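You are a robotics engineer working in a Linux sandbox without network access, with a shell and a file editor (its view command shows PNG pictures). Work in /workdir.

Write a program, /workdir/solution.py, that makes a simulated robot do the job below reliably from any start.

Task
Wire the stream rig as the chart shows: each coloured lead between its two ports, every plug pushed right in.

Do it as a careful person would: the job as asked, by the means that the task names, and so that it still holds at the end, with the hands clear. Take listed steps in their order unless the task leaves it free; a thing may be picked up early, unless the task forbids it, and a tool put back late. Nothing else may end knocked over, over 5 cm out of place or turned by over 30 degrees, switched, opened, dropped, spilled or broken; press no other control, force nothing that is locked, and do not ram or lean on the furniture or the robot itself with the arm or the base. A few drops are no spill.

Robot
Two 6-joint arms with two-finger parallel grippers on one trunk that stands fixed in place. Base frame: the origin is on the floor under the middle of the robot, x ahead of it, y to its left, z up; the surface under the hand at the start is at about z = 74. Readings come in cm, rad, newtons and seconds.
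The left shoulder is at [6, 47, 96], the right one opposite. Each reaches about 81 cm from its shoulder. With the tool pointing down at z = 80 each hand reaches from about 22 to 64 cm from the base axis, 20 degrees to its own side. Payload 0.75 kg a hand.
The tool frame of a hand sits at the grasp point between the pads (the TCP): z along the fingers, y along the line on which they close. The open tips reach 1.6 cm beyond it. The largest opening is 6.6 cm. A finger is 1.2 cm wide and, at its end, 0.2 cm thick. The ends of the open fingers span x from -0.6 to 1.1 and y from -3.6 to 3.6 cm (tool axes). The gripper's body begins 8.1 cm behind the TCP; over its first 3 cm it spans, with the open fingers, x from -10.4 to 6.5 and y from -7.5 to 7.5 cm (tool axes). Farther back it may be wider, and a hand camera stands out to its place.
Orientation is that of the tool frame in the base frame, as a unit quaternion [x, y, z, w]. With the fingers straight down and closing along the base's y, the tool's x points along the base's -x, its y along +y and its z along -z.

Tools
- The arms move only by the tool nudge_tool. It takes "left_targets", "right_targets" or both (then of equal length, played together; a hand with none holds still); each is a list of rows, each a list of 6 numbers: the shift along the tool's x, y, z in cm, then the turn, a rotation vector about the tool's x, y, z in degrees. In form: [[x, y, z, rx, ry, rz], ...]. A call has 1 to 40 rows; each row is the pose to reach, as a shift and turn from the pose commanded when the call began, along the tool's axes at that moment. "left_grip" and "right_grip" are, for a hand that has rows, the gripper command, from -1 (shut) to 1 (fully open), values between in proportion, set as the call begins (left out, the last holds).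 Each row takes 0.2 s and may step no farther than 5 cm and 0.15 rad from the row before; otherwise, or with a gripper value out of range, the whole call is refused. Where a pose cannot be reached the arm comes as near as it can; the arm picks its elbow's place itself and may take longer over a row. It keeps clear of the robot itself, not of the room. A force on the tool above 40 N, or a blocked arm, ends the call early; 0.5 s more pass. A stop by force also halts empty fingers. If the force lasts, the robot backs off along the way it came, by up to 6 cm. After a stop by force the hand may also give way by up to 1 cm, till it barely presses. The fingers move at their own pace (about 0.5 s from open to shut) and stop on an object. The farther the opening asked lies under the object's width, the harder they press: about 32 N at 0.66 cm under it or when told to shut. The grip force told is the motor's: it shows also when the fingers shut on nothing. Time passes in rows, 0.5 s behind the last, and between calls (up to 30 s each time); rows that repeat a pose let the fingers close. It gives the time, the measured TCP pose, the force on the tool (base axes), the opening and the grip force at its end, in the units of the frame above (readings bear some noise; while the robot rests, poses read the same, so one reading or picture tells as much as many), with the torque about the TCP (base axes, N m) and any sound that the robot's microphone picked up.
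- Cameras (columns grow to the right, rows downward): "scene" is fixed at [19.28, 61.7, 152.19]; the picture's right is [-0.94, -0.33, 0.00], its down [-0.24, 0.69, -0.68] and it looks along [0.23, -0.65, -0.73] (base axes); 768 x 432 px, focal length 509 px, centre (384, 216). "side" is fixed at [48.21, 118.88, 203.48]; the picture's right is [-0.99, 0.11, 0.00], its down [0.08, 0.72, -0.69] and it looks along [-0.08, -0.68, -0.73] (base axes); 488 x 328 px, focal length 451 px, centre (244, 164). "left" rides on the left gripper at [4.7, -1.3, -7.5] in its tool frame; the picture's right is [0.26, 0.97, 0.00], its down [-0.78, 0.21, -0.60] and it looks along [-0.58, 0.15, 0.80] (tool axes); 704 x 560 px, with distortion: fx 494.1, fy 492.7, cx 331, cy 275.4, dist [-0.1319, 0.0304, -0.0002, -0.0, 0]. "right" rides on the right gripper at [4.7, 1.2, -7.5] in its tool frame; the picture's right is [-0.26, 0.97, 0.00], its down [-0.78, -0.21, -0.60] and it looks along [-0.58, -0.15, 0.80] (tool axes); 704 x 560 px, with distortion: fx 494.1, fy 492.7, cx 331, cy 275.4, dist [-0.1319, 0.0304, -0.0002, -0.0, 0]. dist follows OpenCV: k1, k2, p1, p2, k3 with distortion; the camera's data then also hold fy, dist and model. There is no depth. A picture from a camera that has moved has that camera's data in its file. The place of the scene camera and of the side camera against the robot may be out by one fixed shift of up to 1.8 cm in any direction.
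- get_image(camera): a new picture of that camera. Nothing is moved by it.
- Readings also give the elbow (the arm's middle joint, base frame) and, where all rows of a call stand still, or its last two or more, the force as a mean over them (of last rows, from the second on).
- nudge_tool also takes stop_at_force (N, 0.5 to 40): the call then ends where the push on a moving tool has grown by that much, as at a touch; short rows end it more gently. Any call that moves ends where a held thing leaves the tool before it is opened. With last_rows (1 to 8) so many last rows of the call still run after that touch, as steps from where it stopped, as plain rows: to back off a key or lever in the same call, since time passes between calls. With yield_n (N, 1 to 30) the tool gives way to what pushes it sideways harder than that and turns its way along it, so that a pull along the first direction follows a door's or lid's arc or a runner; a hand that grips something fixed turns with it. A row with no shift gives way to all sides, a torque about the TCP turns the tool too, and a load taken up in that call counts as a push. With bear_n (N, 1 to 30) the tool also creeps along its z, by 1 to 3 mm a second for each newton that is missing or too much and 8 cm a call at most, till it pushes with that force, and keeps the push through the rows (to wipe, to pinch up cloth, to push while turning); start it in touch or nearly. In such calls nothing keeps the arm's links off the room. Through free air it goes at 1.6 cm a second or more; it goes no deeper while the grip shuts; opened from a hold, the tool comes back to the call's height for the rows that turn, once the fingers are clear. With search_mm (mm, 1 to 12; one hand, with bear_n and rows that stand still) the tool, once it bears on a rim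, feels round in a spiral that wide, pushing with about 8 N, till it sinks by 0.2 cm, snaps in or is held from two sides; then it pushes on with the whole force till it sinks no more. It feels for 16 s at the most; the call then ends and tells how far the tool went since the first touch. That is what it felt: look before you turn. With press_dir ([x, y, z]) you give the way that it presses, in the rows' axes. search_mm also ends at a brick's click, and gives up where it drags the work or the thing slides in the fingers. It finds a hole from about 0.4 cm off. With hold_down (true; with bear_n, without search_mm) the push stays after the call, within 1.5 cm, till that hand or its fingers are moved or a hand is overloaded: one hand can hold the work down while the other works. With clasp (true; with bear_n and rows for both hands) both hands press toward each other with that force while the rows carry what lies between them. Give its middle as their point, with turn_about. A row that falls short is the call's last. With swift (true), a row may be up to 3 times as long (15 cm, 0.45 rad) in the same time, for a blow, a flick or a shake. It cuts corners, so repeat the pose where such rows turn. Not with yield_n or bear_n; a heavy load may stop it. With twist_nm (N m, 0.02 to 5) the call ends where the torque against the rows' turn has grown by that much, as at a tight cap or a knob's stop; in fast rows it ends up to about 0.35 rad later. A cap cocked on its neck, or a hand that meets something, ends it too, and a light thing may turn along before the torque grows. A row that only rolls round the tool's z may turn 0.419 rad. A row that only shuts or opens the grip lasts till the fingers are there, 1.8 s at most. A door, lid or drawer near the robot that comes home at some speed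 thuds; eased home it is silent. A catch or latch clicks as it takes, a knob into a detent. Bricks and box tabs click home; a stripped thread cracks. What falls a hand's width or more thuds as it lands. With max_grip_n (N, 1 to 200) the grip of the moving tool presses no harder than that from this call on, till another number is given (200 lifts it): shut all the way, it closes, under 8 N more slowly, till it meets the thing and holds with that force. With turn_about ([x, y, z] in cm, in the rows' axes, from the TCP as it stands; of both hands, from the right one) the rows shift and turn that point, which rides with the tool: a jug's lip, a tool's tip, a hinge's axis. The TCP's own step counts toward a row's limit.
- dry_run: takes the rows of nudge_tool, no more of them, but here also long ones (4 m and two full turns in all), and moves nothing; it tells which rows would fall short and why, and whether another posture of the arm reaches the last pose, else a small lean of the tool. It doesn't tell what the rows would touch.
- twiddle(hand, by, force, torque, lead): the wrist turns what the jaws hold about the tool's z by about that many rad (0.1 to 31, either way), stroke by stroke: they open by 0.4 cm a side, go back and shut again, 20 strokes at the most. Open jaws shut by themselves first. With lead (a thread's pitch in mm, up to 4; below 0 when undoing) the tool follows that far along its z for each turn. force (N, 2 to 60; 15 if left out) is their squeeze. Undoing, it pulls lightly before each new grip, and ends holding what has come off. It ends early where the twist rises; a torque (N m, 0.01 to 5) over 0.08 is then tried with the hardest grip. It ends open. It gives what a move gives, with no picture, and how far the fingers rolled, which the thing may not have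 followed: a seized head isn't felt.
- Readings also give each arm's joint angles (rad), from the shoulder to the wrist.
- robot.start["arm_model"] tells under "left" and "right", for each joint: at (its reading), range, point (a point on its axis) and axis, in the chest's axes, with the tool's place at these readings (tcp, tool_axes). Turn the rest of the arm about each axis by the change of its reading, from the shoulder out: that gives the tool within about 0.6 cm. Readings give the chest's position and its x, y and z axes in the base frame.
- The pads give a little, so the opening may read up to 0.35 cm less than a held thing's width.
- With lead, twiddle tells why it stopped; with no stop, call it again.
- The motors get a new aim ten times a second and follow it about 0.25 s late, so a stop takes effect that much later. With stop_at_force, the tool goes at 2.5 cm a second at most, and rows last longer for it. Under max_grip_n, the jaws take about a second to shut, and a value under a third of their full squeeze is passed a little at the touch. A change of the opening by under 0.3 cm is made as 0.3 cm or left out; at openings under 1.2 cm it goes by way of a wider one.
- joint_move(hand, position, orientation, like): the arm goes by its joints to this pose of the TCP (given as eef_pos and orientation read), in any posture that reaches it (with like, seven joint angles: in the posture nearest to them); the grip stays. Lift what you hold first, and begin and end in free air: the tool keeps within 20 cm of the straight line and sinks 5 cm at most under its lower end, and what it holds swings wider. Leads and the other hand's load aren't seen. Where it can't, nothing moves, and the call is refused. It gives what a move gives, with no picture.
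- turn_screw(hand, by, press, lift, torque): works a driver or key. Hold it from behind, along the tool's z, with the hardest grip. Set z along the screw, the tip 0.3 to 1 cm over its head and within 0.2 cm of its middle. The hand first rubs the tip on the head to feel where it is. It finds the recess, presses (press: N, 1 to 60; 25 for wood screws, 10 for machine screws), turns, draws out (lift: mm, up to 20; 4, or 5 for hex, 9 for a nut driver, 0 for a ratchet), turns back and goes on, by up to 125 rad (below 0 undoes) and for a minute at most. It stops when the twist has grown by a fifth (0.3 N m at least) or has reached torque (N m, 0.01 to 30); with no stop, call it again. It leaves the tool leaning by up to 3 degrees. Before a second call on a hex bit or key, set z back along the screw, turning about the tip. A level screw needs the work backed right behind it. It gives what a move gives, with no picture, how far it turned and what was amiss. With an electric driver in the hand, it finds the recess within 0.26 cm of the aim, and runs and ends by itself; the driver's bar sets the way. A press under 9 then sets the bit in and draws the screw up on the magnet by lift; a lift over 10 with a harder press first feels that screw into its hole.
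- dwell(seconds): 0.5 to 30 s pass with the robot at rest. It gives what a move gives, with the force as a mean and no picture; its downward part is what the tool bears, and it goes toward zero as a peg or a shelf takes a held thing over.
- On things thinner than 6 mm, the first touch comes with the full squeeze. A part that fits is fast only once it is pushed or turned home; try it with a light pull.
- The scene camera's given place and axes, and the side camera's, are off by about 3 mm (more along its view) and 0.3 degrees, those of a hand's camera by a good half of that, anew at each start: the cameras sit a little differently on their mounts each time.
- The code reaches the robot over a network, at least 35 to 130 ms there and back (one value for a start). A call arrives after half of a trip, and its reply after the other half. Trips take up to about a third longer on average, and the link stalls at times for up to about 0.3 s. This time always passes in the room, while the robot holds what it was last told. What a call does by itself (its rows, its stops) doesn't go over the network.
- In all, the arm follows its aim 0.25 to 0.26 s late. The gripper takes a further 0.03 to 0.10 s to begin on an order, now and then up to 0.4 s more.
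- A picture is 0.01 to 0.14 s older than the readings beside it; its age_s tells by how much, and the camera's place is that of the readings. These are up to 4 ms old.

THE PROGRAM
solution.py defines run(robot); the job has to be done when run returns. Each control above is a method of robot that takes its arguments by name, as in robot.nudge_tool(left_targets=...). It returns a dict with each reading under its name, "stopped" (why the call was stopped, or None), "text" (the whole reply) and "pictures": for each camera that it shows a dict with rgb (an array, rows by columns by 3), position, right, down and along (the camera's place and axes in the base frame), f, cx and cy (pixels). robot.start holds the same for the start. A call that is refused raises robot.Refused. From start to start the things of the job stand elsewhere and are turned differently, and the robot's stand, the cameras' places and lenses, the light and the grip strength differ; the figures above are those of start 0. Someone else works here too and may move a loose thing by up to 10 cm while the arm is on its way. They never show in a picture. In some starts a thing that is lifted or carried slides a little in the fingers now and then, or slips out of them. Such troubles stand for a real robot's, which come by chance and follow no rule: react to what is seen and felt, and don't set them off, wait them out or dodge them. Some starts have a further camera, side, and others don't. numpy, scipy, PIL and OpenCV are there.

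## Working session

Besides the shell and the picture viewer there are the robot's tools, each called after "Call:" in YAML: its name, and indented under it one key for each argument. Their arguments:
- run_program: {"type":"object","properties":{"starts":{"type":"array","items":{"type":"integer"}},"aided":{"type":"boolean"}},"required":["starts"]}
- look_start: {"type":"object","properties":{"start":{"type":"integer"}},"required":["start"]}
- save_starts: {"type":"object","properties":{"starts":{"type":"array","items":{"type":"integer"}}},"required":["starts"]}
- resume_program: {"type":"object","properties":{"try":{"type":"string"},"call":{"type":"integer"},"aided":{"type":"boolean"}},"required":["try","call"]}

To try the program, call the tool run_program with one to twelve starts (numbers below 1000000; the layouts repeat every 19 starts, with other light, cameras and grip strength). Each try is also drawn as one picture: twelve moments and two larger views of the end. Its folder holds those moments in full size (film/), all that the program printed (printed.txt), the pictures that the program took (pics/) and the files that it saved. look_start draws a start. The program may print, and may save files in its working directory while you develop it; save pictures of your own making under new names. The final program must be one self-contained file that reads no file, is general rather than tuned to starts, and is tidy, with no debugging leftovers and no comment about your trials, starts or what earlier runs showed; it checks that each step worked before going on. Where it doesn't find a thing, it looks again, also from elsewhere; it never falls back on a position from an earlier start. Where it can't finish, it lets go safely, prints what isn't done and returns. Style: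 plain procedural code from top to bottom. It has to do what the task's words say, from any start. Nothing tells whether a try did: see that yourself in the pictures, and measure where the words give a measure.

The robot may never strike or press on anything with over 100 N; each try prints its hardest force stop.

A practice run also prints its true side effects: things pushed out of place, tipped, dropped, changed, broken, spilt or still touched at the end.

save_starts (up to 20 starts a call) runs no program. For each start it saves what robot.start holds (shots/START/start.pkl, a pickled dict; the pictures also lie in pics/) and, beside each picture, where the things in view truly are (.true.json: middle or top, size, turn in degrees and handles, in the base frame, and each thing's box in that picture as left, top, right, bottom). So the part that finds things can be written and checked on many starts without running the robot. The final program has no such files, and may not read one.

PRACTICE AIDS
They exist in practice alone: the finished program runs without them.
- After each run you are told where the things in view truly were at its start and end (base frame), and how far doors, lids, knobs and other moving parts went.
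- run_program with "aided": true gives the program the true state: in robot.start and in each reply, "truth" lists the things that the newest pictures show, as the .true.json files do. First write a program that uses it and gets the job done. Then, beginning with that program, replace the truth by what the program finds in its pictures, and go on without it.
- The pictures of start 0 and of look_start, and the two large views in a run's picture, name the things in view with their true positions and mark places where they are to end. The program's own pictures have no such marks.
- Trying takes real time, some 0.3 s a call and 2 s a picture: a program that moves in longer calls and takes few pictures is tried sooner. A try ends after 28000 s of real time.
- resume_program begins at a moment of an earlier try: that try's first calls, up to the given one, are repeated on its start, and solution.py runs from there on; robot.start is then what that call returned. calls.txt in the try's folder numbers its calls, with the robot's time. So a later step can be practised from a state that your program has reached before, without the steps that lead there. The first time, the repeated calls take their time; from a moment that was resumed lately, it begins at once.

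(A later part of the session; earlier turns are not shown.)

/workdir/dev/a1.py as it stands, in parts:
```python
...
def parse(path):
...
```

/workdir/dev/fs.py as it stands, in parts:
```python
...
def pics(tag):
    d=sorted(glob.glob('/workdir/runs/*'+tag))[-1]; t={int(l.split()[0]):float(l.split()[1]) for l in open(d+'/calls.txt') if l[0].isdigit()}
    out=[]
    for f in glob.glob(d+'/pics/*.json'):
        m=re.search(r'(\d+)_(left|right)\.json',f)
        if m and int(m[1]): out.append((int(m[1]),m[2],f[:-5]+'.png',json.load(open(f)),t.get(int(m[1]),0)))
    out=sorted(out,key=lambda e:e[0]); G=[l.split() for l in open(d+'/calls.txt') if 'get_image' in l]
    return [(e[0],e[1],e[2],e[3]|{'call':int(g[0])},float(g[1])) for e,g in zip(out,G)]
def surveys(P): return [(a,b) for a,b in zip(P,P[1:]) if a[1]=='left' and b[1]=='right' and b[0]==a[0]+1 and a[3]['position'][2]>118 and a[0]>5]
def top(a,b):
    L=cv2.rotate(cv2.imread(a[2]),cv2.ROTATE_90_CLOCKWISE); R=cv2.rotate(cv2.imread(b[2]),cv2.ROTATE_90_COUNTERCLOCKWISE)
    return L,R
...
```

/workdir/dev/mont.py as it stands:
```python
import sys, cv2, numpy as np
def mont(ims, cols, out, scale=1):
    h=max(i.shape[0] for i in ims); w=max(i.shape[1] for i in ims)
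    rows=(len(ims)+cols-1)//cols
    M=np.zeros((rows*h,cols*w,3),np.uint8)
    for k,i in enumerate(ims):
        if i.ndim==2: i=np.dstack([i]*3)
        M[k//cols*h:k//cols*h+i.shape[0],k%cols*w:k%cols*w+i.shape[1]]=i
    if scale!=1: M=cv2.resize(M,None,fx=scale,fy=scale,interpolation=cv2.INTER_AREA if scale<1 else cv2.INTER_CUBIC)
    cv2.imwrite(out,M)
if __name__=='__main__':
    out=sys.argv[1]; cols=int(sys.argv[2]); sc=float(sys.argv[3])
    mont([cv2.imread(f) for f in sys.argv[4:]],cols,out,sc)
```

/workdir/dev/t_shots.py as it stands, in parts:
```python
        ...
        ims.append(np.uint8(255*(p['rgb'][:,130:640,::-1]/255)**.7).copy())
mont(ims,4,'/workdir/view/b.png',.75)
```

Call:
run_program:
  starts: [136,82,90,155]
  aided: false

```text
start 136: the program ran to its end; ended at 1087 s after 805 calls; force stops 0; side effects: none; picture: runs/055_start136/film.png
truly, at the start (base frame, cm): blue lead middle [34.9, 37.3, 74.3]; blue plug middle [45.3, 34.6, 74.7], turned -118.0 degrees; blue plug middle [42.8, 30.0, 74.7], turned -118.0 degrees; red lead middle [33.3, 17.5, 74.3]; red plug middle [43.5, 19.4, 74.5], turned -94.0 degrees; red plug middle [43.1, 14.2, 74.5], turned -94.0 degrees; black lead middle [26.1, 9.2, 74.4]; black plug middle [36.5, 10.1, 74.6], turned -100.0 degrees; black plug middle [35.1, 4.1, 74.7], turned -105.0 degrees; purple lead middle [36.1, 3.9, 74.3]; purple plug middle [46.5, 4.3, 74.5], turned -102.0 degrees; purple plug middle [45.4, -0.7, 74.5], turned -102.0 degrees; yellow lead middle [33.6, -4.3, 74.3]; yellow plug middle [43.8, -6.4, 74.7], turned -116.0 degrees; yellow plug middle [41.6, -11.1, 74.7], turned -116.0 degrees; orange lead middle [28.6, -20.6, 74.3]
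truly, at the end (base frame, cm): blue lead middle [38.5, 21.7, 77.3]; blue plug middle [47.5, 32.2, 78.0], turned -88.0 degrees; blue plug middle [47.6, 11.4, 78.0], turned -90.0 degrees; red lead middle [38.7, 6.9, 76.8]; red plug middle [47.1, 17.3, 78.0], turned -87.0 degrees; red plug middle [47.2, -3.4, 78.0], turned -90.0 degrees; black lead middle [37.4, 24.9, 76.8]; black plug middle [47.2, 27.8, 78.0], turned -90.0 degrees; black plug middle [47.1, 21.8, 78.1], turned -90.0 degrees; purple lead middle [37.3, -10.8, 76.1]; purple plug middle [47.2, -7.8, 78.0], turned -90.0 degrees; purple plug middle [47.2, -13.8, 78.0], turned -90.0 degrees; yellow lead middle [37.7, 4.1, 76.1]; yellow plug middle [47.6, 7.0, 78.0], turned -90.0 degrees; yellow plug middle [47.6, 1.0, 78.0], turned -90.0 degrees; orange lead middle [38.3, -30.0, 76.4]
Setback: the red plug did not go into MINI PC USB 1.
Every plug was seen to be home in its port.

start 82: the program ran to its end; ended at 907 s after 650 calls; force stops 0; side effects: none; picture: runs/055_start82/film.png
truly, at the start (base frame, cm): blue lead middle [26.9, 25.7, 74.3]; blue plug middle [37.2, 28.8, 74.7], turned -88.0 degrees; blue plug middle [37.4, 23.6, 74.7], turned -88.0 degrees; red lead middle [35.7, 31.2, 74.4]; red plug middle [46.0, 31.4, 74.5], turned -104.0 degrees; red plug middle [44.7, 26.3, 74.5], turned -104.0 degrees; black lead middle [36.1, 16.0, 74.3]; black plug middle [46.1, 18.4, 74.6], turned -91.0 degrees; black plug middle [46.0, 13.2, 74.6], turned -91.0 degrees; purple lead middle [34.4, 2.6, 74.3]; purple plug middle [43.5, 7.6, 74.5], turned -75.0 degrees; purple plug middle [44.8, 2.6, 74.5], turned -75.0 degrees; yellow lead middle [27.2, -1.0, 74.4]; yellow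 plug middle [37.6, -2.1, 74.7], turned -108.0 degrees; yellow plug middle [35.8, -7.0, 74.7], turned -112.0 degrees; orange lead middle [33.9, -10.4, 74.3]
truly, at the end (base frame, cm): blue lead middle [38.7, 31.9, 76.6]; blue plug middle [47.6, 42.2, 78.0], turned -90.0 degrees; blue plug middle [47.6, 21.4, 78.0], turned -90.0 degrees; red lead middle [38.7, 17.1, 76.9]; red plug middle [47.2, 27.4, 78.0], turned -89.0 degrees; red plug middle [47.2, 6.6, 78.0], turned -90.0 degrees; black lead middle [37.6, 34.7, 76.2]; black plug middle [47.2, 37.8, 78.0], turned -90.0 degrees; black plug middle [47.2, 31.8, 78.0], turned -90.0 degrees; purple lead middle [37.3, -0.8, 76.0]; purple plug middle [47.2, 2.2, 77.9], turned -90.0 degrees; purple plug middle [47.2, -3.8, 77.9], turned -90.0 degrees; yellow lead middle [37.6, 13.9, 76.3]; yellow plug middle [47.6, 17.0, 78.0], turned -89.0 degrees; yellow plug middle [47.6, 11.0, 78.0], turned -90.0 degrees; orange lead middle [38.3, -20.1, 76.4]
Setback: the green plug was not gripped properly.
Every plug was seen to be home in its port.

start 90: the program ran to its end; ended at 982 s after 707 calls; force stops 1, the hardest at 40 N; side effects: none; picture: runs/055_start90/film.png
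truly, at the start (base frame, cm): blue lead middle [31.2, 36.1, 74.3]; blue plug middle [41.8, 36.7, 74.7], turned -101.0 degrees; blue plug middle [40.9, 31.6, 74.7], turned -101.0 degrees; red lead middle [40.9, 18.4, 74.3]; red plug middle [49.7, 23.8, 74.5], turned -72.0 degrees; red plug middle [51.3, 18.9, 74.5], turned -72.0 degrees; black lead middle [34.3, 9.8, 74.3]; black plug middle [43.1, 15.1, 74.6], turned -74.0 degrees; black plug middle [44.5, 10.1, 74.6], turned -74.0 degrees; purple lead middle [35.1, 1.3, 74.3]; purple plug middle [45.0, 4.4, 74.5], turned -87.0 degrees; purple plug middle [45.3, -0.8, 74.5], turned -87.0 degrees; yellow lead middle [36.2, -6.6, 74.3]; yellow plug middle [46.5, -4.5, 74.7], turned -93.0 degrees; yellow plug middle [46.2, -9.7, 74.7], turned -93.0 degrees; orange lead middle [39.2, -22.1, 74.3]
truly, at the end (base frame, cm): blue lead middle [43.7, 26.8, 76.7]; blue plug middle [52.6, 37.2, 78.0], turned -90.0 degrees; blue plug middle [52.6, 16.4, 78.0], turned -90.0 degrees; red lead middle [43.8, 12.1, 76.8]; red plug middle [52.2, 22.4, 78.0], turned -90.0 degrees; red plug middle [52.2, 1.6, 78.0], turned -90.0 degrees; black lead middle [42.4, 29.8, 77.0]; black plug middle [52.2, 32.8, 78.1], turned -90.0 degrees; black plug middle [52.1, 26.8, 78.0], turned -90.0 degrees; purple lead middle [42.3, -5.8, 76.2]; purple plug middle [52.2, -2.8, 78.0], turned -90.0 degrees; purple plug middle [52.2, -8.8, 78.0], turned -90.0 degrees; yellow lead middle [42.7, 9.0, 76.2]; yellow plug middle [52.6, 12.0, 78.0], turned -90.0 degrees; yellow plug middle [52.6, 6.0, 78.0], turned -90.0 degrees; orange lead middle [43.3, -23.8, 77.2]
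Setback: a finger landed on something beside the green plug.
Setback: a finger landed on something beside the green plug.
Setback: stopped in row 4 (right hand): the force on the tool passed its limit at 40 N (the readings are from after the stop); the commanded pose is now the measured one.
Every plug was seen to be home in its port.

start 155: the program ran to its end; ended at 956 s after 667 calls; force stops 0; side effects: none; picture: runs/055_start155/film.png
truly, at the start (base frame, cm): blue lead middle [34.9, 37.3, 74.3]; blue plug middle [45.3, 34.6, 74.7], turned -118.0 degrees; blue plug middle [42.8, 30.0, 74.7], turned -118.0 degrees; red lead middle [33.3, 17.5, 74.3]; red plug middle [43.5, 19.4, 74.5], turned -94.0 degrees; red plug middle [43.1, 14.2, 74.5], turned -94.0 degrees; black lead middle [26.1, 9.2, 74.4]; black plug middle [36.5, 10.1, 74.6], turned -100.0 degrees; black plug middle [35.1, 4.1, 74.7], turned -105.0 degrees; purple lead middle [36.1, 3.9, 74.3]; purple plug middle [46.5, 4.3, 74.5], turned -102.0 degrees; purple plug middle [45.4, -0.8, 74.5], turned -102.0 degrees; yellow lead middle [33.6, -4.3, 74.3]; yellow plug middle [43.8, -6.4, 74.7], turned -116.0 degrees; yellow plug middle [41.6, -11.1, 74.7], turned -116.0 degrees; orange lead middle [28.6, -20.6, 74.3]
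truly, at the end (base frame, cm): blue lead middle [38.6, 21.8, 76.8]; blue plug middle [47.5, 32.2, 78.0], turned -89.0 degrees; blue plug middle [47.6, 11.4, 78.1], turned -90.0 degrees; red lead middle [38.7, 6.7, 76.7]; red plug middle [47.2, 17.3, 78.0], turned -87.0 degrees; red plug middle [47.2, -3.3, 77.9], turned -91.0 degrees; black lead middle [37.6, 24.9, 76.2]; black plug middle [47.2, 27.8, 78.0], turned -90.0 degrees; black plug middle [47.2, 21.8, 78.0], turned -89.0 degrees; purple lead middle [37.3, -10.8, 76.2]; purple plug middle [47.2, -7.8, 77.9], turned -90.0 degrees; purple plug middle [47.2, -13.8, 78.0], turned -90.0 degrees; yellow lead middle [37.7, 4.0, 76.1]; yellow plug middle [47.6, 7.0, 78.0], turned -90.0 degrees; yellow plug middle [47.6, 1.0, 78.0], turned -90.0 degrees; orange lead middle [38.3, -30.0, 76.4]
Setback: a finger landed on something beside the black plug.
Every plug was seen to be home in its port.
```

```bash
cd /workdir && cp old/sol_final.py solution.py && diff runs/055_start90/solution.py solution.py; python3 -c "import ast;ast.parse(open('solution.py').read());import solution;print(solution.run, solution.TIME_LIMIT)"; awk 'length>120' solution.py | wc -l; grep -n -i -E "open\(|pickle|truth|debug|_wrap|imwrite|imread" solution.py; cd dev && python3 - <<'PY'
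import glob, cv2, numpy as np
from mont import mont
from fs import *
ims=[]
for d in sorted(glob.glob('/workdir/runs/055_start*')):
    im=cv2.imread(d+'/film.png')[600:1000,708:1212].copy()
    cv2.putText(im,d.split('start')[1],(5,390),0,1,(0,255,255),2); ims.append(im)
S=surveys(pics('055_start136'))
for k in range(11,15):
    a,b=S[k]; L,R=top(a,b); im=np.uint8(255*(L[150:550,20:524]/255)**.6)
    cv2.putText(im,f"136 #{k} {int(a[4])}s",(5,390),0,.8,(0,255,255),2); ims.append(im)
mont(ims,4,'/workdir/view/b.png',1.0)
PY
```

```text
1905c1905
< TIME_LIMIT, PATIENCE = 2000, 40
---
> TIME_LIMIT, PATIENCE = 3300, 40
<function run at 0x7efdfa137600> 3300
0
```

View /workdir/view/b.png

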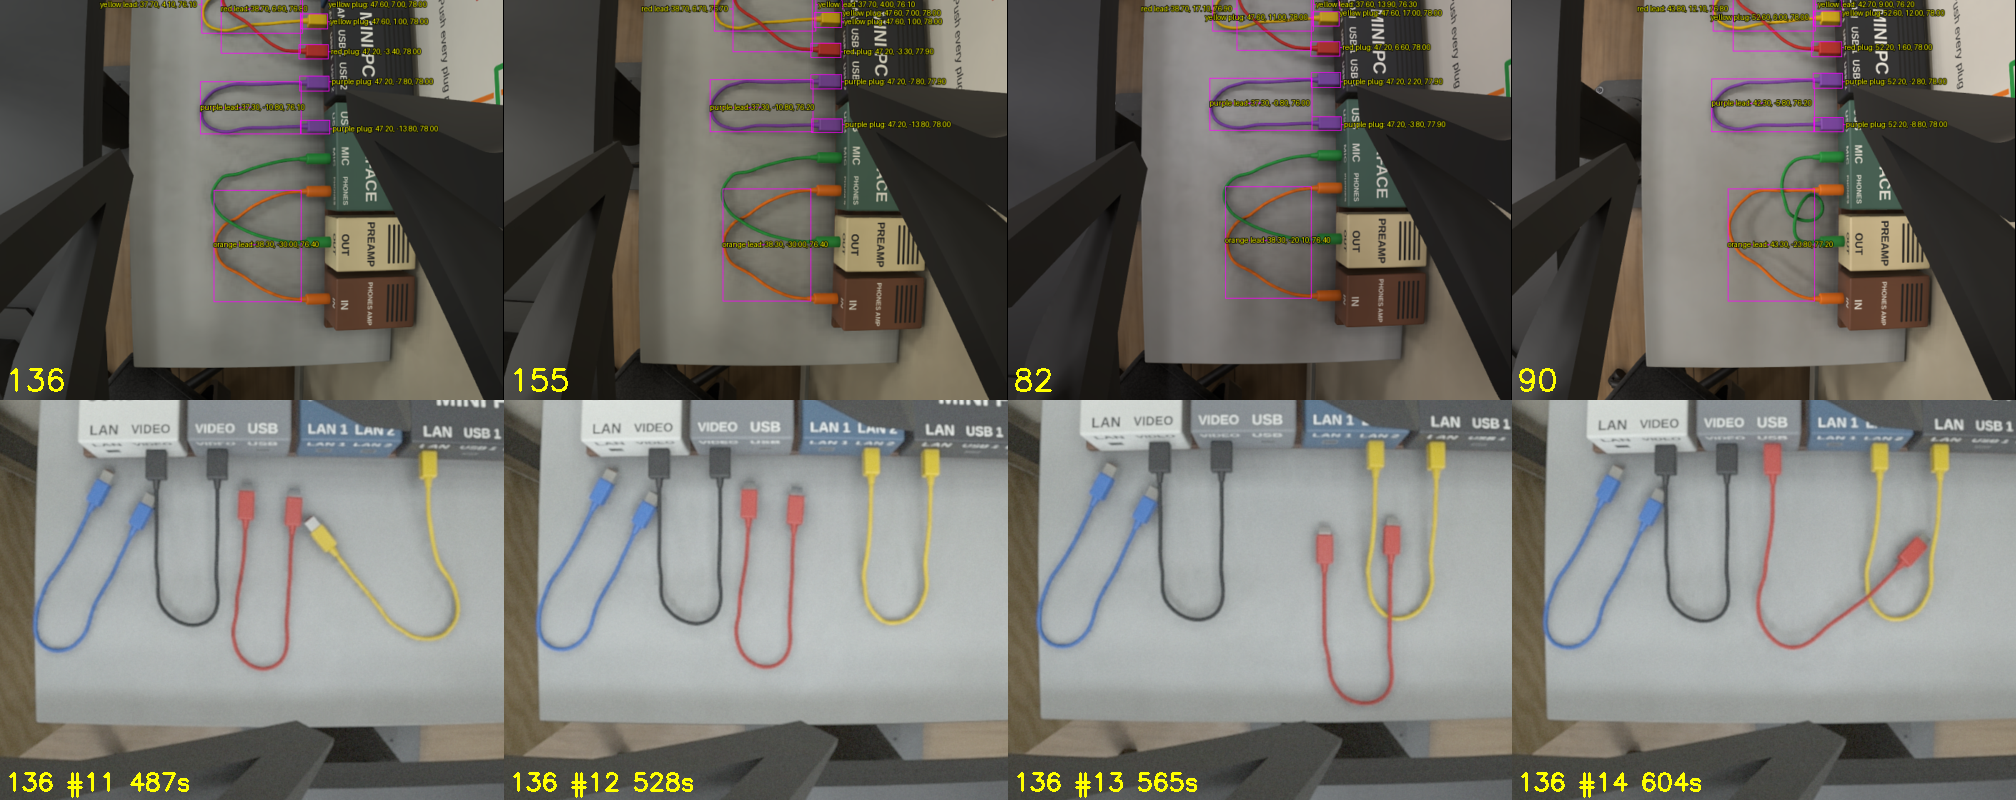

